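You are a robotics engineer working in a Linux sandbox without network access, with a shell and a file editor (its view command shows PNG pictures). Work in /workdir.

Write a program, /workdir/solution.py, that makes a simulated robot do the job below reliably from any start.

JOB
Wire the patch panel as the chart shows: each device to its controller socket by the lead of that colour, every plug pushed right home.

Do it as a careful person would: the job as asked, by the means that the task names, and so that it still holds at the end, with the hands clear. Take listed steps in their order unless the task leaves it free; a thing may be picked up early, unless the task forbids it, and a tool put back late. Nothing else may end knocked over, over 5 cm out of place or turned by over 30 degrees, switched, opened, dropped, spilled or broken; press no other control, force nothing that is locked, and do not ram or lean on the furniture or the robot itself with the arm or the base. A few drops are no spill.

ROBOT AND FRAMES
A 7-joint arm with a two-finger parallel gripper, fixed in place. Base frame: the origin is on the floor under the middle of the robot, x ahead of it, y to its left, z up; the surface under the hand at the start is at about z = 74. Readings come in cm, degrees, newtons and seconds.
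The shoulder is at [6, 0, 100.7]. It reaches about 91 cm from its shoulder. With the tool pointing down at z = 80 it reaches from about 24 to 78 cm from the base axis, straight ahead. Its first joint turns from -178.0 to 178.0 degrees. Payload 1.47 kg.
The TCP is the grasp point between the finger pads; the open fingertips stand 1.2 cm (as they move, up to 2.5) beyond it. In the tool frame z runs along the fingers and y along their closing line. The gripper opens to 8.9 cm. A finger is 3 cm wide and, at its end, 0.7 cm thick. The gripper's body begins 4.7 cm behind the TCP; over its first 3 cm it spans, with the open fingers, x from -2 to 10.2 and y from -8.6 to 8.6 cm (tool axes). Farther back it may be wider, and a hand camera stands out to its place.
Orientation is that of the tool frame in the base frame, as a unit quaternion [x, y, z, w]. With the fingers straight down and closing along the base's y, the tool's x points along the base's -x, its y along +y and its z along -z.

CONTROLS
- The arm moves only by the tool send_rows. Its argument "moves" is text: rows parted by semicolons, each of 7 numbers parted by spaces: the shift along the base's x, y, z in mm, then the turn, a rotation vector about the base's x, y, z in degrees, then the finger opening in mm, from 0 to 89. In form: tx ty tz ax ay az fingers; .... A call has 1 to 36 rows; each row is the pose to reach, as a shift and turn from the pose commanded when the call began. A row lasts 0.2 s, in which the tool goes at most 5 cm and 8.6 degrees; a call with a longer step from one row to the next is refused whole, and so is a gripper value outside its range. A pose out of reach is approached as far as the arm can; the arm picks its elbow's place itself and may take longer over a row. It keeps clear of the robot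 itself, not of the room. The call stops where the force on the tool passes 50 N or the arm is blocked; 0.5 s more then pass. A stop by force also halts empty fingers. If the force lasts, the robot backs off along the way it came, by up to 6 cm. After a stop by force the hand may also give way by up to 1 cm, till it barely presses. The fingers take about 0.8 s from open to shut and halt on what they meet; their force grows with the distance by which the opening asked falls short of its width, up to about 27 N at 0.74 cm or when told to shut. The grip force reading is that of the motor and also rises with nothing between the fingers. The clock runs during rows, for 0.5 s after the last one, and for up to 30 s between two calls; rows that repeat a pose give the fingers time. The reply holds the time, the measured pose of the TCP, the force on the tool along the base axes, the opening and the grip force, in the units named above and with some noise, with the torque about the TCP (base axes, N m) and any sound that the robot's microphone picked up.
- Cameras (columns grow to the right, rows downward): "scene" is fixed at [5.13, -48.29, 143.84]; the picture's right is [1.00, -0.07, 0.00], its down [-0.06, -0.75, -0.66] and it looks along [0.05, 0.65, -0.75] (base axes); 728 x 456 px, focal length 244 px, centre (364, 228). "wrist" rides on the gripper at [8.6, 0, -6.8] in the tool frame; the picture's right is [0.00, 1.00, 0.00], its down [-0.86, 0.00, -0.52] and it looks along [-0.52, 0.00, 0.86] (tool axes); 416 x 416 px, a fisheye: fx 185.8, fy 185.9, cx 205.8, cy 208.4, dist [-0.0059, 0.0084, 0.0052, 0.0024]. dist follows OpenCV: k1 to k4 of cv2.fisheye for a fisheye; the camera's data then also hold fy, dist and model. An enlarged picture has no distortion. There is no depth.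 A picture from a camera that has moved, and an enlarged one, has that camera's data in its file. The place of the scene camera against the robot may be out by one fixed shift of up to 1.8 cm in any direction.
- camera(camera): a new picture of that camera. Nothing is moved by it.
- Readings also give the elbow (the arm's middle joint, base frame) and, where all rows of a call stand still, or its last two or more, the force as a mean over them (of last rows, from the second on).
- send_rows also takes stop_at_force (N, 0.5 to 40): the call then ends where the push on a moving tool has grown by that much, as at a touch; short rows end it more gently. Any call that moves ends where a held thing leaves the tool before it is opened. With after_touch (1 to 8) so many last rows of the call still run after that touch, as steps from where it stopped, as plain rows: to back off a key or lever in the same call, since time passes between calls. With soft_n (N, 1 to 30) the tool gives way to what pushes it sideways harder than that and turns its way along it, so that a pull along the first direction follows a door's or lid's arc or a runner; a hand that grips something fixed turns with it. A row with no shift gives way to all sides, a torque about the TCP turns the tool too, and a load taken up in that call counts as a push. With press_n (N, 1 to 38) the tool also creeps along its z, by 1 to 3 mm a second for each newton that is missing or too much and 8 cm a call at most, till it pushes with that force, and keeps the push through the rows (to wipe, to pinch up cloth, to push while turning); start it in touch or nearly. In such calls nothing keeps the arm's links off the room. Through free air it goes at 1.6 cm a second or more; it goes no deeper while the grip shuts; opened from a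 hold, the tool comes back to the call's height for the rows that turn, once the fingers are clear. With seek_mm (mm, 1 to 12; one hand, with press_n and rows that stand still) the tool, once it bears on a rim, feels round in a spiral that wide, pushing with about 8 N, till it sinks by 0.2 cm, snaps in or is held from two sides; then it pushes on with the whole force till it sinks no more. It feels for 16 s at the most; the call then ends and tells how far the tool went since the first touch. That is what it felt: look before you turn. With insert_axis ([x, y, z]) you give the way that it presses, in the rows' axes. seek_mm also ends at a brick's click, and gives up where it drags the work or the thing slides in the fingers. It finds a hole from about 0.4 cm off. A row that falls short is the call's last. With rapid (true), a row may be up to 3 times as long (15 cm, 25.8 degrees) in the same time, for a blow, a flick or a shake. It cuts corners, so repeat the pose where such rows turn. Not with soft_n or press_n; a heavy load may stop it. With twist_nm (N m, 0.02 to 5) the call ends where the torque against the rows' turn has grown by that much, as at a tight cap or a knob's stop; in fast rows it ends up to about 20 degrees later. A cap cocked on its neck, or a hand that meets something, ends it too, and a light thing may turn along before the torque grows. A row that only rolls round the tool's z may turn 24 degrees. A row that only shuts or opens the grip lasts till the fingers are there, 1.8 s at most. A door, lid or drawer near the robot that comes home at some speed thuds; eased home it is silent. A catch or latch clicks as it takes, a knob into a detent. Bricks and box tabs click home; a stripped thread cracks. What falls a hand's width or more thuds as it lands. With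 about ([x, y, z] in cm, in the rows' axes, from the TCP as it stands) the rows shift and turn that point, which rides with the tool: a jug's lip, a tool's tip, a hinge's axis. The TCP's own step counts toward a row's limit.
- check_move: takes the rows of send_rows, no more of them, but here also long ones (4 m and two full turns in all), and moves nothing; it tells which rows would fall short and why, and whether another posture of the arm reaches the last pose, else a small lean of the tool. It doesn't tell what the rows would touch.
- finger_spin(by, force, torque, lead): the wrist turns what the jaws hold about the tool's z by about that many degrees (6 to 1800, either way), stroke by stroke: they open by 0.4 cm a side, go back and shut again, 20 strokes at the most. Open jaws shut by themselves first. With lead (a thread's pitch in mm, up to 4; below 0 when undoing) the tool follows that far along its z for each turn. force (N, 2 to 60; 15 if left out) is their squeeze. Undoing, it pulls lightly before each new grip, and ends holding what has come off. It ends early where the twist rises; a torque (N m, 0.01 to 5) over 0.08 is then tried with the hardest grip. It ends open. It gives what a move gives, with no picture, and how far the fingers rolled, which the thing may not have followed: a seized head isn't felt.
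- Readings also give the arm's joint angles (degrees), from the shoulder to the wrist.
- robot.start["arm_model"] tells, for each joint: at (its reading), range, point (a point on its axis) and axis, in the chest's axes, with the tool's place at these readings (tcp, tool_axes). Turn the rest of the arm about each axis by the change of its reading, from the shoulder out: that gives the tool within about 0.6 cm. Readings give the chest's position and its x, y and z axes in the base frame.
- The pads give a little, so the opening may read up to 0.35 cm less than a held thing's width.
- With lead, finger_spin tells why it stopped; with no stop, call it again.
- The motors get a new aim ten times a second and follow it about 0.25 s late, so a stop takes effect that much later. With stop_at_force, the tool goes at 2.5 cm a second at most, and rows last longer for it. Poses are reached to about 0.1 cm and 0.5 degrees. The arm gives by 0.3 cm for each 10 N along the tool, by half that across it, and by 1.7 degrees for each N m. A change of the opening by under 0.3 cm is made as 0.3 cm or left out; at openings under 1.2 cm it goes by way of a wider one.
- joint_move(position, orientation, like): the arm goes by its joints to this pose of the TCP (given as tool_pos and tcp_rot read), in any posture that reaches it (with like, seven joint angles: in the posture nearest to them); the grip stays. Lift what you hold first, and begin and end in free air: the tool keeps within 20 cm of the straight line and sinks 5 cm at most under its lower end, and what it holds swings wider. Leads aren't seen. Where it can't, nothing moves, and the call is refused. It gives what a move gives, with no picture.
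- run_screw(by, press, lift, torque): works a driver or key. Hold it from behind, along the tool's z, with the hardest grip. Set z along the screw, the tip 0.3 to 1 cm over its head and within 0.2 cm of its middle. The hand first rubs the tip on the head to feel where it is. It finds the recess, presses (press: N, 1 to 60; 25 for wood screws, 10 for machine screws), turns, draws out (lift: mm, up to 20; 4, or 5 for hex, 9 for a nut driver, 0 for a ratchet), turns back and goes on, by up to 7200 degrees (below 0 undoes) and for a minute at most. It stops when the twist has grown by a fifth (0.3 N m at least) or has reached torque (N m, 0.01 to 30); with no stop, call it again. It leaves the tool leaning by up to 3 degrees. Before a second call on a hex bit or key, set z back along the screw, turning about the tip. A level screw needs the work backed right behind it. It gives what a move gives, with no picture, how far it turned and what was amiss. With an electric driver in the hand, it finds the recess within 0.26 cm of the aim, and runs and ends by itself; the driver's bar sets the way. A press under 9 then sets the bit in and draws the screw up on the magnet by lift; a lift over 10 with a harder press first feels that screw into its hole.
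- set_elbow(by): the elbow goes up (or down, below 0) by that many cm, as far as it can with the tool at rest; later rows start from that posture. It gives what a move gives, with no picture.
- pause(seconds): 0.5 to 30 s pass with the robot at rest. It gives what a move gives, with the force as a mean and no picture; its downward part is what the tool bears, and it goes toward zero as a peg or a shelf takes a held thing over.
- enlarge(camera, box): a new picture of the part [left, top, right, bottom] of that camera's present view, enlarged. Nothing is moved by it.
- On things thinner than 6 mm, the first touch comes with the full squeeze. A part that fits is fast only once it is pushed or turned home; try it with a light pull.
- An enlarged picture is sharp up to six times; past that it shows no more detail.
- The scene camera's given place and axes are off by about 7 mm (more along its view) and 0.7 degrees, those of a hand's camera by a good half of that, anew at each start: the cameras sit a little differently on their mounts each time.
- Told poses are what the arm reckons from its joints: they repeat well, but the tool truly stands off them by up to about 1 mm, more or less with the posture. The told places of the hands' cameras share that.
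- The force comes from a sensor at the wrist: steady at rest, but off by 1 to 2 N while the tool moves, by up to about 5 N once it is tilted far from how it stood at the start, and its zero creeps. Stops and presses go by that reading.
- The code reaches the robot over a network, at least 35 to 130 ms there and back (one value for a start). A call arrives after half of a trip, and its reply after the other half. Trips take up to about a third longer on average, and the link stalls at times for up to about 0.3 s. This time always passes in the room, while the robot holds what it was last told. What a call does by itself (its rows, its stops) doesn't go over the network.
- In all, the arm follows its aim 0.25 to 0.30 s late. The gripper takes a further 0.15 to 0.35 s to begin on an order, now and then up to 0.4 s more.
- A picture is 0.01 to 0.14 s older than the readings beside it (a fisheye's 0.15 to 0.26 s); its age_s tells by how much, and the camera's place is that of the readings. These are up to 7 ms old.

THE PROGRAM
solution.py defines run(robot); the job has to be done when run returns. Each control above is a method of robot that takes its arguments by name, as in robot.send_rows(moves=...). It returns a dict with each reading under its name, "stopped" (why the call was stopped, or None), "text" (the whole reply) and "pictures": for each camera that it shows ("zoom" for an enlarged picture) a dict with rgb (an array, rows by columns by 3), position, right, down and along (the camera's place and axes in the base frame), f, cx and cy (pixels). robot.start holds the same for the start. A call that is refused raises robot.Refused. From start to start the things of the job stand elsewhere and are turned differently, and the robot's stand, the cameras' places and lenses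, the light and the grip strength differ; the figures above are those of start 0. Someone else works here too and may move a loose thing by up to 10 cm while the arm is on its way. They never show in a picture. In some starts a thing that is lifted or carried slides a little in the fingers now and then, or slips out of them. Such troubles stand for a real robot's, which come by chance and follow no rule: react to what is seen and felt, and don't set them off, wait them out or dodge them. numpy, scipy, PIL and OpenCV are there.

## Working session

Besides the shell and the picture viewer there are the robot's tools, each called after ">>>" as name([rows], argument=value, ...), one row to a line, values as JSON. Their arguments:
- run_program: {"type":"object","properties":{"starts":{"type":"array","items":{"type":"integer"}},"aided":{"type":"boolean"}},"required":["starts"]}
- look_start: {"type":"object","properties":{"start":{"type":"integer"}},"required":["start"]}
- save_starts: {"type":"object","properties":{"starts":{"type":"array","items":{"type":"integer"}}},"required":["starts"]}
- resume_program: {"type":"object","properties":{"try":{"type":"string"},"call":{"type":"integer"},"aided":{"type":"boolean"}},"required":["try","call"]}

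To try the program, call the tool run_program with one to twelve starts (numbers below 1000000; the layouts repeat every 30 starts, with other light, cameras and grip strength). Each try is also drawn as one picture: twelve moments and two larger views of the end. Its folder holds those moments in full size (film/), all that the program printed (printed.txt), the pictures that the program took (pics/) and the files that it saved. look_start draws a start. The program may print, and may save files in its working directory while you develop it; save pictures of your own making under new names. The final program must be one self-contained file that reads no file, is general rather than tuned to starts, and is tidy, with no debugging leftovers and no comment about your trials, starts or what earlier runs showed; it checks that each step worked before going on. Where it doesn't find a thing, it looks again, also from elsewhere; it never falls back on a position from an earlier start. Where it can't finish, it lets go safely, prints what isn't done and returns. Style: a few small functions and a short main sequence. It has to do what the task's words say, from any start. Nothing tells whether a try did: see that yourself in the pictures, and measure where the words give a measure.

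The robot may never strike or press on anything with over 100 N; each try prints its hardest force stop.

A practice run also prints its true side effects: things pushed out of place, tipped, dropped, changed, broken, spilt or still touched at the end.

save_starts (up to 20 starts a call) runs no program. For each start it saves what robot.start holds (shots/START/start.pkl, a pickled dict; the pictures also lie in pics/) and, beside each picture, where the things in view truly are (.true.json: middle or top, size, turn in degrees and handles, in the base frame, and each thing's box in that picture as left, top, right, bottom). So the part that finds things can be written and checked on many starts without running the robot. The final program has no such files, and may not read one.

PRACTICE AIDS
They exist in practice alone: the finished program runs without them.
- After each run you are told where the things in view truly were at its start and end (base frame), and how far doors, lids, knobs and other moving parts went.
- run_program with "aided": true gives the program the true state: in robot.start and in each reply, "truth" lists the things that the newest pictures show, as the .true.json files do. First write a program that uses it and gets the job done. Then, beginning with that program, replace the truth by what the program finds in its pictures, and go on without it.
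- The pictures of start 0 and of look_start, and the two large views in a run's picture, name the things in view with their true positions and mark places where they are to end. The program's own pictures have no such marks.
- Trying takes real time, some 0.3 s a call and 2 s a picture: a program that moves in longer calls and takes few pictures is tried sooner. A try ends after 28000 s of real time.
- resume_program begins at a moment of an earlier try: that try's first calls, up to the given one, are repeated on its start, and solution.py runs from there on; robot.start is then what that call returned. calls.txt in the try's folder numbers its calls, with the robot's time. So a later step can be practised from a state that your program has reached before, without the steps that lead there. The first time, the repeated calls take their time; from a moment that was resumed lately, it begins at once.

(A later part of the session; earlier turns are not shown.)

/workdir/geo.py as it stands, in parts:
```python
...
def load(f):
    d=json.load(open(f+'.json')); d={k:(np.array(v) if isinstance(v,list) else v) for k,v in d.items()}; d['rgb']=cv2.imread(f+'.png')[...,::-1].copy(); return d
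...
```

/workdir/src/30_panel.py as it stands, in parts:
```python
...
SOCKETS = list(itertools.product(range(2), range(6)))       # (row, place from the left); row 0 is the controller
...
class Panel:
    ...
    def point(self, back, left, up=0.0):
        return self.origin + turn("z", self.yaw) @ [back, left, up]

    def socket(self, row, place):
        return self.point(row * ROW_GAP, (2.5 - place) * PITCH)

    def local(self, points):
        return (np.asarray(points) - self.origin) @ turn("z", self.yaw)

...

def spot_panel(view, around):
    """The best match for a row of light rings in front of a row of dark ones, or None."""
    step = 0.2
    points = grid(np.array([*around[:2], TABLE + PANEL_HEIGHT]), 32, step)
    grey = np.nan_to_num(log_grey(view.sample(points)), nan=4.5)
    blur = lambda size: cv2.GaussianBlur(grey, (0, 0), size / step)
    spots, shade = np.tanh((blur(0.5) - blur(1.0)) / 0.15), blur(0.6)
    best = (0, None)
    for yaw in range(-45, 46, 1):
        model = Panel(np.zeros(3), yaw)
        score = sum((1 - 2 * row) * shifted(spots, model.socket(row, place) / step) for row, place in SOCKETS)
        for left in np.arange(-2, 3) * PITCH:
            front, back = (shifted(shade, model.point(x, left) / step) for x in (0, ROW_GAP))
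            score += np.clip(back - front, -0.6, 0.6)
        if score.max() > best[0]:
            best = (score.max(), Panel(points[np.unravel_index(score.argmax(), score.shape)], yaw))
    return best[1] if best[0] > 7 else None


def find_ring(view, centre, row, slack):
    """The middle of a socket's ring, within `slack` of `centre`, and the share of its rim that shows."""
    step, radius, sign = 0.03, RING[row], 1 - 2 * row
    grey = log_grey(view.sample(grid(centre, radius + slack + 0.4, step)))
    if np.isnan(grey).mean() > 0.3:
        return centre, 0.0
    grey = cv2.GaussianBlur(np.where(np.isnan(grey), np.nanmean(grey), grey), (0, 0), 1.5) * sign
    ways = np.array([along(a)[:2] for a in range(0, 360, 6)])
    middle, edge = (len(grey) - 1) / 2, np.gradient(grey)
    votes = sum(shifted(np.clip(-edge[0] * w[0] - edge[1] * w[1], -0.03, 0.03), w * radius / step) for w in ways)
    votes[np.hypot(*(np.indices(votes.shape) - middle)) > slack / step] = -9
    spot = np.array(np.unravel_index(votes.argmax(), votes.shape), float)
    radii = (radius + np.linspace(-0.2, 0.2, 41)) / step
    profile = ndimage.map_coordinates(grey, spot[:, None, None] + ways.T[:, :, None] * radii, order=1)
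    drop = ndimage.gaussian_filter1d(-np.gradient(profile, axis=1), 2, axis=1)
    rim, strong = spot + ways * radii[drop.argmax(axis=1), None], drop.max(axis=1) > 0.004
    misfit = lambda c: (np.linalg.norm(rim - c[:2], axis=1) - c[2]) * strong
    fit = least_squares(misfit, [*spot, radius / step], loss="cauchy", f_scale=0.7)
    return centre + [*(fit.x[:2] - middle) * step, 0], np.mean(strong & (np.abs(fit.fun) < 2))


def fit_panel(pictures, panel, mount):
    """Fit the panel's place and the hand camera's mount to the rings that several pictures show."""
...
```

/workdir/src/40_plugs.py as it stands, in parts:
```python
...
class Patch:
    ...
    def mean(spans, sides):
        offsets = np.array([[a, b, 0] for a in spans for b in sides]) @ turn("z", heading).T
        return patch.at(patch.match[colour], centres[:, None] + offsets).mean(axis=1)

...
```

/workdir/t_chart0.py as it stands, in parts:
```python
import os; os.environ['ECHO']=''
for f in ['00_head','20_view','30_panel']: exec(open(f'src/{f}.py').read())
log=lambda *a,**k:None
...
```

View /workdir/v/m.jpg

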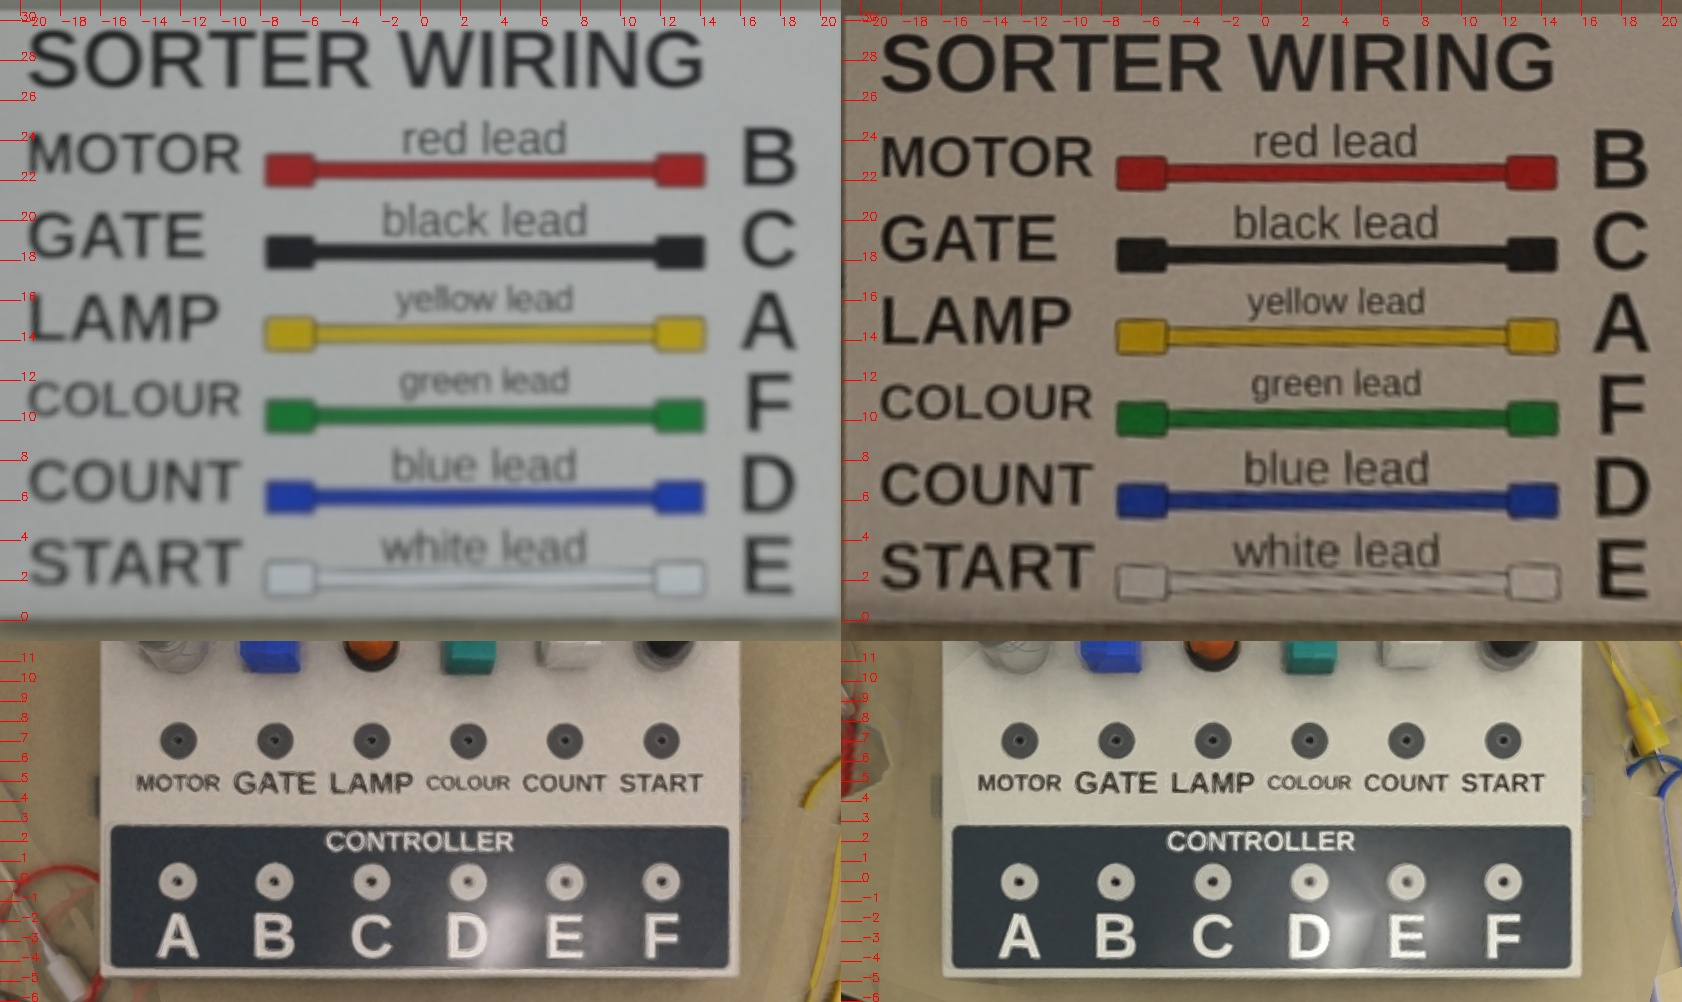

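```bash
cd /workdir && cp -r src src_old && cat > src/00_head.py <<'E'
"""Wire the patch panel as its chart shows.

The plugs lie flat and the sockets face up.  Each lead is therefore laid out in front of the panel, and
each of its plugs is taken there with the hand nearly level, stood upright and pushed home.
Lengths are in cm and angles in degrees, in the base frame.
"""
import itertools
from collections import Counter
from dataclasses import dataclass

import cv2
import numpy as np
from scipy import ndimage
from scipy.optimize import least_squares, linear_sum_assignment
from scipy.spatial.transform import Rotation

TABLE = 74.0                                # height of the bench
CRUISE = 94.0                               # the empty hand travels this high, over plugs and cords
UP = np.array([0.0, 0.0, 1.0])
PITCH, ROW_GAP, PANEL_HEIGHT = 4.84, 7.03, 3.2
PANEL_FRONT, PANEL_BACK, PANEL_HALF = -4.9, 15.2, 16.1      # edges, from the controller row's middle
RING = (0.95, 0.85)                         # radius of the printed ring: controller row, device row
BARREL, RADIUS, PIN, SLEEVE = 2.8, 0.65, 1.4, 0.9           # a plug: pin, barrel, then the cord's sleeve
TETHER = 31.0                               # how far a plug may be taken from its plugged-in mate
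FINGER_TIP, FINGER_HALF = 2.5, 1.5          # the shut fingers' end, beyond the TCP and to each side
LEVEL = 62.0                                # the hand's pitch for taking a lying plug so that it can be stood up
OPEN = 2.4                                  # the jaws' opening round a plug


class Stuck(Exception):
    """A step of the job did not work."""


# ---------------------------------------------------------------- geometry

def unit(v):
    return np.asarray(v, float) / np.linalg.norm(v)


def turn(axis, angle):
    return Rotation.from_euler(axis, angle, degrees=True).as_matrix()


def along(heading):
    return np.array([np.cos(np.radians(heading)), np.sin(np.radians(heading)), 0.0])


def bearing(v):
    return np.degrees(np.arctan2(v[1], v[0]))


def wrap(angle):
    return (angle + 180) % 360 - 180


def apart(a, b):
    """The distance between two places, seen from above."""
    return np.hypot(a[0] - b[0], a[1] - b[1])


def at_height(point, z):
    return np.array([point[0], point[1], z])


def ramp(x, low, high):
    return np.clip((x - low) / (high - low), 0, 1)


def hand(heading, pitch=0.0, roll=0.0):
    """Tool axes: the camera's side faces `heading`, and the fingers swing towards it by `pitch`."""
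    return turn("z", heading) @ turn("x", roll) @ turn("y", -pitch) @ np.diag([1.0, -1.0, -1.0])


def grid(centre, half, step, axes=np.eye(3)):
    """Points of a plane round `centre`: rows run along the first of the axes, columns along the second."""
    rows, columns = (np.arange(-round(h / step), round(h / step) + 1) * step for h in np.broadcast_to(half, 2))
    return centre + rows[:, None, None] * axes[:, 0] + columns[None, :, None] * axes[:, 1]


@dataclass
class Box:
    origin: np.ndarray
    axes: np.ndarray
    low: tuple
    high: tuple

    def holds(self, points, margin):
        local = (points - self.origin) @ self.axes
        return np.all((local > np.subtract(self.low, margin)) & (local < np.add(self.high, margin)), axis=-1)

    def hides(self, eye, points):
        """Whether the lines of sight from `eye` to `points` pass through the box."""
        start, rays = (eye - self.origin) @ self.axes, (points - eye) @ self.axes + 1e-9
        first, second = (self.low - start) / rays, (self.high - start) / rays
        enter, leave = np.minimum(first, second).max(axis=-1), np.maximum(first, second).min(axis=-1)
        return (enter < leave) & (leave > 0) & (enter < 1.05)


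def finger_shapes(opening):
    """Opposite corners, in the tool frame, of boxes that make up the fingers and the palm."""
    shapes, reach = [((-2.4, -5.2, -15), (2.4, 5.2, -4.6))], FINGER_TIP - 1.3 * (opening / 8.9) ** 2
    for side in (-1, 1):
        for width, end in ((0.75, reach), (1.4, reach - 0.9), (2.2, reach - 3.9), (5.0, reach - 5.4)):
            low, high = sorted(side * (opening / 2 + y) for y in (-0.05, width))
            shapes.append(((-1.55, low, -6), (1.55, high, end)))
    return shapes


HAND_SHAPES = [*finger_shapes(OPEN), ((7.5, -1.4, -10), (10.9, 1.4, -6.6)), ((-5.6, -1.6, -12), (-2, 1.6, -8.2)),
               ((-4, -5, -30), (4, 5, -14))]
HAND = np.array([point for low, high in HAND_SHAPES for point in itertools.product(
    *(np.linspace(a, b, int((b - a) / 1.8) + 2) for a, b in zip(low, high)))])


import pickle, time, os  #DBG
np.set_printoptions(precision=2, suppress=True, linewidth=200, legacy='1.25')  #DBG
def log(*a):  #DBG
    line = ' '.join(str(np.round(float(x), 2)) if isinstance(x, (float, np.floating)) else f'<{x.colour} {x.centre} {bearing(x.axis):.0f} {x.score:.2f}>' if hasattr(x, 'axis') else str(x) for x in a)  #DBG
    if os.environ.get('ECHO'): print(line)  #DBG
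    elif 'ECHO' not in os.environ: open('log.txt', 'a').write(line + '\n')  #DBG
E
cat > src/10_arm.py <<'E'
# ---------------------------------------------------------------- the arm

class Arm:
    """The robot's moves in absolute poses, and a model of its joints to choose postures with."""

    def __init__(self, robot, obstacles):
        self.robot, self.obstacles = robot, obstacles
        self.note(robot.start)
        self.opening = min(self.width, 8.9)
        model, chest = robot.start["arm_model"], np.array(robot.start["chest axes"]).T
        self.home = np.radians(model["at"]), self.place, self.axes
        self.limits = np.radians(model["range"]).T
        self.pivots = np.array(model["point"]) @ chest.T + robot.start["chest position"]
        self.hinges = np.array([unit(chest @ axis) for axis in model["axis"]])

    def note(self, reply):
        self.reply, self.width = reply, reply["gripper_width"]
        self.place = np.array(reply["tool_pos"], float)
        self.axes = Rotation.from_quat(reply["tcp_rot"]).as_matrix()
        log('   .', reply['clock'], self.place, reply['force'], self.width, reply['gripper_force'], np.round(reply['joint angles']).astype(int), (reply['stopped'] or '')[11:70], reply.get('heard') or '')  #DBG
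        return reply

    def facing(self, point):
        return bearing(point - self.pivots[0])

    def forward(self, joints):
        """The tool's place and axes, and each joint's pivot and hinge."""
        rotation, shift, pivots, hinges = np.eye(3), np.zeros(3), [], []
        steps = Rotation.from_rotvec(self.hinges * (joints - self.home[0])[:, None]).as_matrix()
        for step, pivot, hinge in zip(steps, self.pivots, self.hinges):
            pivots.append(rotation @ pivot + shift)
            hinges.append(rotation @ hinge)
            shift, rotation = shift + rotation @ (pivot - step @ pivot), rotation @ step
        return rotation @ self.home[1] + shift, rotation @ self.home[2], np.array(pivots), np.array(hinges)

    def posture(self, place, axes):
        """Joint angles in radians for a pose, with the elbow up and no joint near its end, or None."""
        low, high = self.limits
        roll = wrap(self.facing(place) - bearing(np.cross(UP, axes[:, 1])))
        joints = np.clip(np.radians([self.facing(place), 15, 0, 100, 0, 65, roll]), low + 0.2, high - 0.2)
        for count in range(70):
            tcp, tool, pivots, hinges = self.forward(joints)
            error = np.r_[(place - tcp) / 30, Rotation.from_matrix(axes @ tool.T).as_rotvec()]
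            jacobian = np.vstack([np.cross(hinges, tcp - pivots).T / 30, hinges.T])
            inverse = jacobian.T @ np.linalg.inv(jacobian @ jacobian.T + 1e-3 * np.eye(6))
            wish = np.maximum(low + 0.4 - joints, 0) - np.maximum(joints - high + 0.4, 0)
            wish[2] -= 0.4 * joints[2]
            change = inverse @ error + (wish - inverse @ jacobian @ wish) * (count < 40)
            joints = np.clip(joints + change / max(1, np.abs(change).max() / 0.4), low + 0.1, high - 0.1)
            if np.abs(change).max() < 3e-4:
                break
        return joints if np.linalg.norm(error) < 3e-3 and abs(joints[2]) < 1.1 and joints[3] > 0.55 else None

    def clear(self, place, axes, margin=0.3):
        points = place + HAND @ axes.T
        return not any(box.holds(points, margin).any() for box in self.obstacles)

    def overhead(self, place, axes):
        """The nearest place at travelling height over a pose, and the posture there; None if there is none."""
        for back in (0, 4, 8, 12):
            above = at_height(place, max(place[2], CRUISE)) - along(self.facing(place)) * back
            joints = self.posture(above, axes) if self.clear(above, axes, 2) else None
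            if joints is not None:
                return above, joints
        return None

    def reaches(self, place, axes):
        return self.clear(place, axes) and self.posture(place, axes) is not None and self.overhead(place, axes) is not None

    def send(self, poses, **options):
        moves = [[*10 * (place - self.place), *Rotation.from_matrix(axes @ self.axes.T).as_rotvec(degrees=True),
                  10 * self.opening] for place, axes in poses]
        text = "; ".join(" ".join(f"{value:.2f}" for value in move) for move in moves)
        try:
            return self.note(self.robot.send_rows(moves=text, **options))["stopped"]
        except self.robot.Refused as refusal:
            log('REFUSED', refusal)  #DBG
            self.swing(self.place + UP, self.axes, np.radians(self.reply["joint angles"]))
            raise Stuck("a move was refused") from refusal

    def follow(self, poses, step=4.0, rest=0, **options):
        """Go through (place, axes) poses in straight lines; returns why the robot stopped, or None."""
        rows, (place, axes) = [], (self.place, self.axes)
        for goal, goal_axes in poses:
            twist = Rotation.from_matrix(goal_axes @ axes.T).as_rotvec()
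            count = int(max(np.linalg.norm(goal - place) / step, np.degrees(np.linalg.norm(twist)) / 8)) + 1
            for share in np.arange(1, count + 1) / count:
                rows.append((place + (goal - place) * share, Rotation.from_rotvec(twist * share).as_matrix() @ axes))
            place, axes = goal, goal_axes
        rows += rows[-1:] * rest
        for first in range(0, len(rows), 20):
            if self.send(rows[first:first + 20], **options):
                return self.reply["stopped"]
        return None

    def go(self, place, axes=None, **options):
        return self.follow([(np.asarray(place, float), self.axes if axes is None else axes)], **options)

    def feel(self, place, axes=None, force=2.5):
        """Go slowly to a pose; returns whether something was touched on the way."""
        return bool(self.go(place, axes, step=0.45, stop_at_force=force))

    def grip(self, opening):
        if abs(opening - self.opening) > 0.05:
            self.opening = opening
            self.go(self.place, rest=2)

    def holding(self):
        return self.opening == 0 and self.width > 0.12

    def rise(self):
        if self.place[2] < CRUISE - 0.5:
            above = self.overhead(self.place, self.axes)
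            self.follow([(self.place + UP * min(5, CRUISE - self.place[2]), self.axes),
                         (above[0] if above else at_height(self.place, CRUISE), self.axes)])

    def swing(self, place, axes, joints):
        """Go to a pose by the joints; returns whether the robot did."""
        try:
            self.note(self.robot.joint_move(position=place.tolist(), like=np.degrees(joints).tolist(),
                                            orientation=Rotation.from_matrix(axes).as_quat().tolist()))
        except self.robot.Refused as refusal:  #DBG
            log('REFUSED', refusal)  #DBG
        #REL except self.robot.Refused:
            return False
        return np.linalg.norm(self.place - place) < 1

    def withdraw(self):
        """Take the hand to a place near the robot from which it gets anywhere."""
        self.rise()
        place, axes = np.array([42.0, 0.0, CRUISE + 10]), hand(0)
        return self.swing(place, axes, self.posture(place, axes))

    def fly(self, place, axes):
        """Take the empty hand to a pose by way of a safe height, in the posture chosen for it."""
        goal = self.overhead(place, axes)
        if goal is None:
            raise Stuck("a place is out of reach")
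        self.rise()
        above, joints = goal
        way = np.linspace(np.radians(self.reply["joint angles"]), joints, 12)[1:-1]
        if not (all(self.clear(*self.forward(on)[:2], 3) for on in way) and self.swing(above, axes, joints)):
            if not (self.withdraw() and self.swing(above, axes, joints)):
                raise Stuck("the arm found no way to a place")
        if self.follow([(at_height(place, max(place[2], CRUISE - 8)), axes), (place, axes)], rest=1):
            raise Stuck("the arm was stopped on its way")


E
cat > src/20_view.py <<'E'
# ---------------------------------------------------------------- pictures

class View:
    """A picture with its camera's geometry; `mount` corrects the camera's told place and axes."""

    def __init__(self, picture, mount=np.zeros(6), fingers=()):
        self.picture, self.fingers = picture, fingers
        self.rgb = np.asarray(picture["rgb"], np.float32)
        told = np.column_stack([picture["right"], picture["down"], picture["along"]])
        self.origin = np.asarray(picture["position"]) + told @ mount[:3]
        self.axes = told @ Rotation.from_rotvec(mount[3:], degrees=True).as_matrix()
        self.focal = np.array([picture["f"], picture.get("fy", picture["f"])])
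        self.centre = np.array([picture["cx"], picture["cy"]]) - 0.5

    def project(self, points):
        local = (np.asarray(points, float) - self.origin) @ self.axes
        side, depth = local[..., :2], local[..., 2:]
        if self.picture.get("dist") is None:
            return self.centre + self.focal * side / np.maximum(depth, 1e-3)
        reach = np.linalg.norm(side, axis=-1, keepdims=True) + 1e-9
        angle = np.arctan2(reach, depth)
        return self.centre + self.focal * side / reach * angle * np.polyval([*self.picture["dist"][::-1], 1], angle ** 2)

    def sample(self, points):
        """The colours seen at a grid of points, NaN outside the picture."""
        return cv2.remap(self.rgb, np.float32(self.project(points)), None, cv2.INTER_LINEAR, borderValue=(np.nan,) * 3)

    def hidden(self, points, boxes):
        return np.any([np.zeros(points.shape[:-1], bool), *(box.hides(self.origin, points) for box in boxes)], axis=0)


def log_grey(rgb):
    return np.log(rgb.mean(axis=-1) + 8)


def chroma(rgb):
    """Log red and log blue against green."""
    logs = np.log(rgb + 8)
    return logs[..., [0, 2]] - logs[..., 1:2]


def blurred(image, size):
    return cv2.GaussianBlur(np.float32(image), (0, 0), size)


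def shifted(image, offset):
    return cv2.warpAffine(image, np.float32([[1, 0, -offset[1]], [0, 1, -offset[0]]]), image.shape[::-1])


def disc(width):
    return cv2.getStructuringElement(cv2.MORPH_ELLIPSE, (round(width) | 1,) * 2)


E
python - <<'E'
s=open('src/30_panel.py').read()
a=s.index('    def local(self'); b=s.index('def spot_panel')
s=s[:a]+'''    def box(self, low, high):
        return Box(self.origin, turn("z", self.yaw), low, high)

    def boxes(self):
        """The panel's body, the tabs that hold it down, and its devices."""
        return [self.box((PANEL_FRONT, -PANEL_HALF, -PANEL_HEIGHT), (PANEL_BACK, PANEL_HALF, 0)),
                self.box((3.7, -PANEL_HALF - 2.2, -PANEL_HEIGHT), (6.6, PANEL_HALF + 2.2, 0.5 - PANEL_HEIGHT)),
                self.box((10.2, -13.8, 0), (13.8, 13.8, 3.1))]


'''+s[b:]
s=s.replace("    blur = lambda size: cv2.GaussianBlur(grey, (0, 0), size / step)\n    spots, shade = np.tanh((blur(0.5) - blur(1.0)) / 0.15), blur(0.6)","    spots, shade = np.tanh((blurred(grey, 0.5 / step) - blurred(grey, 1 / step)) / 0.15), blurred(grey, 0.6 / step)")
s=s.replace("cv2.GaussianBlur(np.where(np.isnan(grey), np.nanmean(grey), grey), (0, 0), 1.5) * sign","blurred(np.where(np.isnan(grey), np.nanmean(grey), grey), 1.5) * sign")
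open('src/30_panel.py','w').write(s)
E
cat > t_ring.py <<'E'
import os,glob; os.environ['ECHO']=''
for f in ['00_head','20_view','30_panel']: exec(open(f'src/{f}.py').read())
src=open('src/30_panel.py').read().replace("np.mean(strong & (np.abs(fit.fun) < 2))","np.mean(strong & (np.abs(fit.fun) < 2)), fit.x[2]*step"); exec(src)
for f in sorted(glob.glob('runs/009*/v*near.pkl')):
    d=pickle.load(open(f,'rb')); P=Panel(*d['panel']); S=d['centre']-UP*1.5; row=int((S-P.origin)[0]>3)
    c,sh,*r=find_ring(View(d['pic'],d['mount']),S,row,.6); print(f[9:],row,c-S,round(sh,2),np.round(r,2))
E
python t_ring.py
```

```text
start1/v017_near.pkl 0 [-0.04  0.09  0.  ] 1.0 [0.92]
start1/v026_near.pkl 1 [-0.42 -0.07  0.  ] 1.0 [0.92]
start1/v039_near.pkl 0 [-0.37 -0.23  0.  ] 1.0 [0.93]
start1/v052_near.pkl 0 [-0.15 -0.11  0.  ] 1.0 [0.92]
start1/v061_near.pkl 1 [0.17 0.33 0.  ] 0.98 [0.92]
start1/v079_near.pkl 0 [0.21 0.24 0.  ] 1.0 [0.93]
start1/v096_near.pkl 0 [0.28 0.25 0.  ] 0.95 [0.92]
start25/v017_near.pkl 0 [ 0.03 -0.03  0.  ] 1.0 [0.92]
start25/v026_near.pkl 1 [-0.11 -0.17  0.  ] 0.97 [0.93]
start25/v040_near.pkl 0 [-0.07 -0.22  0.  ] 0.97 [0.93]
start25/v049_near.pkl 1 [0.03 0.02 0.  ] 0.93 [0.92]
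start25/v062_near.pkl 0 [-0.01 -0.12  0.  ] 1.0 [0.93]
start25/v071_near.pkl 1 [0.07 0.15 0.  ] 0.75 [0.93]
start25/v089_near.pkl 0 [0.13 0.11 0.  ] 0.87 [0.92]
start25/v107_near.pkl 0 [0.12 0.16 0.  ] 1.0 [0.93]
start5/v017_near.pkl 0 [-0.02  0.01  0.  ] 1.0 [0.92]
start5/v026_near.pkl 1 [-0.27 -0.18  0.  ] 0.9 [0.93]
start5/v040_near.pkl 0 [-0.22 -0.21  0.  ] 1.0 [0.93]
start5/v053_near.pkl 0 [-0.11 -0.11  0.  ] 0.97 [0.93]
start5/v070_near.pkl 0 [0.06 0.15 0.  ] 0.8 [0.93]
start5/v083_near.pkl 0 [0.22 0.29 0.  ] 1.0 [0.93]
start9/v017_near.pkl 0 [-0.08  0.04  0.  ] 1.0 [0.92]
start9/v026_near.pkl 1 [-0.32 -0.06  0.  ] 1.0 [0.93]
start9/v039_near.pkl 0 [-0.31 -0.16  0.  ] 0.6 [0.94]
start9/v052_near.pkl 0 [-0.17 -0.    0.  ] 1.0 [0.92]
start9/v061_near.pkl 1 [0.02 0.2  0.  ] 1.0 [0.92]
start9/v074_near.pkl 0 [-0.21 -0.08  0.  ] 0.97 [0.93]
start9/v089_near.pkl 0 [0.06 0.1  0.  ] 0.85 [0.92]
start9/v102_near.pkl 0 [0.12 0.19 0.  ] 1.0 [0.93]
```

```bash
cd /workdir && sed -i 's/^RING = .*/RING = 0.925                                # radius of the ring printed round a socket/' src/00_head.py && sed -i 's/0.03, RING\[row\], 1 - 2/0.03, RING, 1 - 2/' src/30_panel.py && grep -h '^fit \[' runs/00[6-9]*/log.txt; cat > t_cal.py <<'E'
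import os,glob; os.environ['ECHO']='1'
for f in ['00_head','20_view','30_panel']: exec(open(f'src/{f}.py').read())
for d in sorted(glob.glob('runs/009*')):
    F=sorted(glob.glob(d+'/v*.pkl')); last=pickle.load(open(F[6],'rb')); P=Panel(*last['panel'])
    pics=[pickle.load(open(f,'rb'))['pic'] for f in F[1:6]]
    P,m=fit_panel(pics,P,np.zeros(6))
    for p in pics:
        v=View(p,m); E=np.array([find_ring(v,P.socket(*s),s[0],.3)[0]-P.socket(*s) for s in SOCKETS]); print('  ',E.mean(0)[:2],'dx ends',(E[0,0]+E[6,0]-E[5,0]-E[11,0]).round(2)/2,'dy ends',(E[0,1]+E[6,1]-E[5,1]-E[11,1]).round(2)/2,'gap',(E[6:,0]-E[:6,0]).mean().round(2), p['age_s'] if 'age_s' in p else '')
    near=[pickle.load(open(f,'rb')) for f in F if 'near' in f]
    for q in near:
        S=q['centre']-UP*1.5; s=min(SOCKETS,key=lambda s:apart(P.socket(*s),S)); print('   near',s,round(bearing(q['tool'][1][:,0])),find_ring(View(q['pic'],m),P.socket(*s),s[0],.6)[0])
E
python t_cal.py
```

```text
fit [12, 12, 12, 12, 12] 0.59 [56.94 -4.91 77.21 -0.85 -0.19 -0.33 -0.27  0.08 -0.06  0.95]
fit [12, 12, 12, 12, 12] 1.25 [51.71 -0.06 77.33 -0.17 -0.08  0.18  1.56 -0.1  -0.64  0.53]
fit [12, 12, 12, 12, 12] 0.71 [ 51.95 -10.09  77.26  -0.4   -0.39   0.06   0.16  -0.33  -0.2    0.61]
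fit [12, 12, 12, 11, 12] 1.09 [51.89 -0.24 77.31 -0.72  0.17 -0.04  0.7  -0.1   0.09  1.11]
fit [12, 12, 12, 12, 12] 0.59 [56.94 -4.91 77.21 -0.85 -0.19 -0.34 -0.26  0.07 -0.06  0.96]
   [0.01 0.02] dx ends 0.03 dy ends -0.045 gap 0.0 0.226
   [-0.05 -0.08] dx ends 0.06 dy ends -0.04 gap -0.0 0.253
   [-0.03  0.05] dx ends 0.01 dy ends -0.01 gap 0.01 0.229
   [-0.05 -0.02] dx ends -0.03 dy ends -0.135 gap 0.01 0.226
   [0.11 0.1 ] dx ends 0.08 dy ends 0.15 gap -0.01 0.237
   near (0, 1) -115 [57.01  2.44 77.21]
   near (1, 0) 115 [63.72  7.02 77.21]
   near (0, 0) 115 [56.74  6.95 77.21]
   near (0, 3) 115 [56.74 -7.44 77.21]
   near (1, 4) -115 [ 64.03 -11.95  77.21]
   near (0, 4) -115 [ 57.04 -11.93  77.21]
   near (0, 5) -115 [ 57.04 -16.77  77.21]
fit [12, 12, 12, 12, 12] 1.27 [51.71 -0.06 77.33 -0.16 -0.09  0.18  1.55 -0.11 -0.64  0.53]
   [-0.04  0.  ] dx ends -0.01 dy ends -0.045 gap -0.01 0.176
   [ 0.   -0.07] dx ends 0.01 dy ends 0.04 gap 0.02 0.174
   [0.01 0.05] dx ends -0.03 dy ends 0.03 gap 0.02 0.187
   [ 0.02 -0.05] dx ends 0.015 dy ends -0.015 gap 0.03 0.19
   [0.03 0.08] dx ends 0.02 dy ends 0.12 gap 0.01 0.171
   near (0, 1) -115 [51.75  7.16 77.33]
   near (1, 0) 115 [58.65 11.86 77.33]
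   near (0, 0) 115 [51.67 11.82 77.33]
   near (1, 2) -115 [58.77  2.35 77.33]
   near (0, 3) 115 [51.68 -2.6  77.33]
   near (1, 4) -115 [58.77 -7.2  77.33]
   near (0, 4) -115 [51.81 -7.22 77.33]
   near (0, 5) -115 [ 51.79 -12.01  77.33]
fit [12, 12, 12, 12, 12] 0.75 [ 51.95 -10.08  77.27  -0.38  -0.39   0.06   0.15  -0.33  -0.21   0.59]
   [-0.01  0.  ] dx ends 0.015 dy ends -0.02 gap 0.01 0.175
   [-0.02 -0.07] dx ends 0.03 dy ends 0.0 gap 0.01 0.187
   [-0.03  0.04] dx ends -0.015 dy ends 0.01 gap 0.02 0.194
   [ 0.01 -0.04] dx ends -0.01 dy ends -0.025 gap 0.03 0.189
   [0.06 0.11] dx ends 0.035 dy ends 0.14 gap 0.01 0.191
   near (0, 1) -115 [51.97 -2.82 77.27]
   near (1, 0) 115 [58.79  1.79 77.27]
   near (0, 0) 115 [51.82  1.8  77.27]
   near (0, 3) 115 [ 51.82 -12.62  77.27]
   near (0, 4) -115 [ 51.95 -17.2   77.27]
   near (0, 5) -115 [ 52.08 -21.9   77.27]
fit [12, 12, 12, 11, 12] 1.12 [51.89 -0.24 77.31 -0.7   0.17 -0.05  0.68 -0.11  0.09  1.11]
   [-0.  0.] dx ends 0.01 dy ends -0.02 gap 0.01 0.196
   [-0.02 -0.06] dx ends 0.03 dy ends 0.01 gap 0.02 0.193
   [-0.05  0.02] dx ends -0.025 dy ends -0.0 gap 0.02 0.178
   [ 0.02 -0.05] dx ends -0.0 dy ends -0.045 gap 0.05 0.178
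   [0.04 0.12] dx ends 0.05 dy ends 0.225 gap 0.02 0.179
   near (0, 1) -115 [51.9   7.05 77.31]
   near (1, 0) 115 [58.75 11.72 77.31]
   near (0, 0) 115 [51.73 11.71 77.31]
   near (0, 3) 115 [51.69 -2.65 77.31]
   near (1, 4) -115 [58.85 -7.39 77.31]
   near (0, 2) 115 [51.71  2.11 77.31]
   near (0, 4) -115 [51.86 -7.41 77.31]
   near (0, 5) -115 [ 51.86 -12.16  77.31]
```

```bash
cd /workdir && for s in 1 25 5 9; do grep '^touch \[ *[0-9][0-9]' runs/009_start$s/log.txt | awk '{print $NF}' | tr -d ']' | sort -n | head -5 | xargs; done; cat > t_cal2.py <<'E'
import os,glob; os.environ['ECHO']=''
for f in ['00_head','20_view','30_panel']: exec(open(f'src/{f}.py').read())
for d in sorted(glob.glob('runs/009*')):
    F=sorted(glob.glob(d+'/v*.pkl')); last=pickle.load(open(F[6],'rb')); P=Panel(*last['panel']); m=last['mount']
    pics=[pickle.load(open(f,'rb'))['pic'] for f in F[1:6]+[f for f in F if 'near' in f or 'above' in f]]
    seen=[]
    for p in pics:
        v=View(p,m); r={s:find_ring(v,P.socket(*s),s[0],.6) for s in SOCKETS if np.all(np.abs(v.project(P.socket(*s))-208)<170)}
        seen.append({s:v.project(c) for s,(c,sh) in r.items() if sh>.85})
    for n,free in ((5,''),(5,'z'),(5,'zf'),(5,'zs'),(99,''),(99,'z'),(99,'zs'),(99,'zf')):
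        def mis(x):
            M=Panel(x[:3],x[3]); E=[]
            for p,r in list(zip(pics,seen))[:n]:
                if not r: continue
                v=View(p,x[4:10]); v.focal=v.focal*(1+x[10]/100); pts=np.array([M.origin+(M.socket(*s)-M.origin)*(1+x[11]/100) for s in r])
                E.append(((v.project(pts)-list(r.values()))*np.linalg.norm(pts-v.origin,axis=1)[:,None]/v.focal[0]*10).ravel())
            return np.r_[np.concatenate(E),x[4:10]*.1,(x[2]-77.2)*(0.1 if 'z' in free else 1000),x[10]*(.01 if 'f' in free else 1000),x[11]*(.01 if 's' in free else 1000)]
        r=least_squares(mis,[*P.origin,P.yaw,*m,0,0]); print(d[9:],n,free.ljust(2),np.sqrt(np.mean(r.fun**2)).round(2),r.x)
E
python t_cal2.py
```

```text
76.51 76.51 76.52 76.52
76.48 76.49 76.51
76.52 76.53 76.53 76.53 76.53
76.56
start1 5    0.54 [56.91 -4.89 77.2  -0.64 -0.17 -0.25 -0.21  0.2  -0.02  0.67  0.   -0.  ]
start1 5 z  0.42 [56.88 -4.87 77.34 -0.36 -0.14 -0.14 -0.31  0.33  0.    0.38 -0.   -0.  ]
start1 5 zf 0.41 [56.89 -4.87 77.36 -0.37 -0.15 -0.13 -0.19  0.35  0.    0.4  -0.54 -0.  ]
start1 5 zs 0.26 [56.85 -4.87 77.35 -0.16 -0.08 -0.28 -0.07  0.18 -0.01  0.16  0.   -1.24]
start1 99    0.69 [56.86 -4.87 77.2  -0.11 -0.01 -0.5  -0.24 -0.26 -0.15  0.1   0.   -0.  ]
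start1 99 z  0.53 [56.84 -4.86 77.38 -0.03 -0.01 -0.22 -0.33  0.18 -0.12  0.02 -0.   -0.  ]
start1 99 zs 0.36 [56.85 -4.86 77.38 -0.02 -0.03 -0.25 -0.18  0.17 -0.08  0.02  0.   -0.87]
start1 99 zf 0.53 [56.84 -4.86 77.39 -0.03 -0.01 -0.21 -0.27  0.18 -0.13  0.02 -0.26 -0.  ]
start25 5    0.65 [51.7  -0.07 77.2  -0.25 -0.11  0.16  1.72 -0.08 -0.62  0.65 -0.   -0.  ]
start25 5 z  0.32 [51.66 -0.05 77.44  0.21 -0.07  0.32  1.56  0.12 -0.56  0.18 -0.   -0.  ]
start25 5 zf 0.24 [51.68 -0.05 77.47  0.13 -0.1   0.38  1.86  0.21 -0.55  0.27 -1.43 -0.  ]
start25 5 zs 0.24 [51.65 -0.06 77.44  0.3  -0.05  0.25  1.69  0.04 -0.56  0.08 -0.   -0.78]
start25 99    0.71 [51.68 -0.08 77.2  -0.09 -0.   -0.03  1.68 -0.43 -0.76  0.45  0.   -0.  ]
start25 99 z  0.39 [51.66 -0.06 77.43  0.08 -0.02  0.27  1.57  0.04 -0.68  0.28 -0.   -0.  ]
start25 99 zs 0.25 [51.67 -0.07 77.43  0.06 -0.04  0.25  1.69  0.05 -0.63  0.3  -0.   -0.69]
start25 99 zf 0.35 [51.67 -0.06 77.46  0.07 -0.02  0.32  1.83  0.11 -0.69  0.29 -1.27 -0.  ]
start5 5    0.53 [ 51.93 -10.09  77.2   -0.33  -0.37   0.07   0.25  -0.31  -0.21   0.52   0.    -0.  ]
start5 5 z  0.23 [ 51.9  -10.06  77.41   0.07  -0.34   0.22   0.11  -0.12  -0.16   0.11  -0.    -0.  ]
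start5 5 zf 0.22 [ 51.9  -10.06  77.42   0.05  -0.34   0.24   0.21  -0.09  -0.16   0.14  -0.45  -0.  ]
start5 5 zs 0.13 [ 51.88 -10.07  77.41   0.16  -0.31   0.15   0.24  -0.2   -0.16   0.01   0.    -0.69]
start5 99    0.67 [ 51.89 -10.07  77.2    0.11  -0.28  -0.14   0.2   -0.72  -0.25   0.05   0.    -0.  ]
start5 99 z  0.37 [ 51.87 -10.06  77.42   0.24  -0.29   0.19   0.12  -0.18  -0.19  -0.08  -0.    -0.  ]
start5 99 zs 0.18 [ 51.87 -10.06  77.42   0.25  -0.31   0.15   0.25  -0.19  -0.13  -0.08   0.    -0.74]
start5 99 zf 0.37 [ 51.87 -10.06  77.43   0.24  -0.29   0.2    0.17  -0.17  -0.2   -0.08  -0.26  -0.  ]
start9 5    0.66 [51.88 -0.26 77.2  -0.82  0.13 -0.05  0.82 -0.07  0.14  1.26  0.   -0.  ]
start9 5 z  0.25 [51.85 -0.23 77.46 -0.34  0.19  0.15  0.64  0.2   0.17  0.77  0.   -0.  ]
start9 5 zf 0.25 [51.85 -0.23 77.46 -0.34  0.19  0.15  0.64  0.19  0.17  0.76  0.03 -0.  ]
start9 5 zs 0.21 [51.84 -0.23 77.46 -0.27  0.21  0.1   0.74  0.14  0.17  0.69  0.   -0.5 ]
start9 99    0.8 [51.84 -0.22 77.2  -0.25  0.19 -0.25  0.76 -0.47  0.2   0.66  0.   -0.  ]
start9 99 z  0.42 [51.81 -0.22 77.47 -0.11  0.18  0.15  0.66  0.18  0.25  0.54  0.   -0.  ]
start9 99 zs 0.29 [51.81 -0.22 77.47 -0.1   0.18  0.11  0.79  0.18  0.27  0.52  0.   -0.73]
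start9 99 zf 0.42 [51.81 -0.22 77.46 -0.11  0.18  0.14  0.59  0.17  0.25  0.54  0.33 -0.  ]
```

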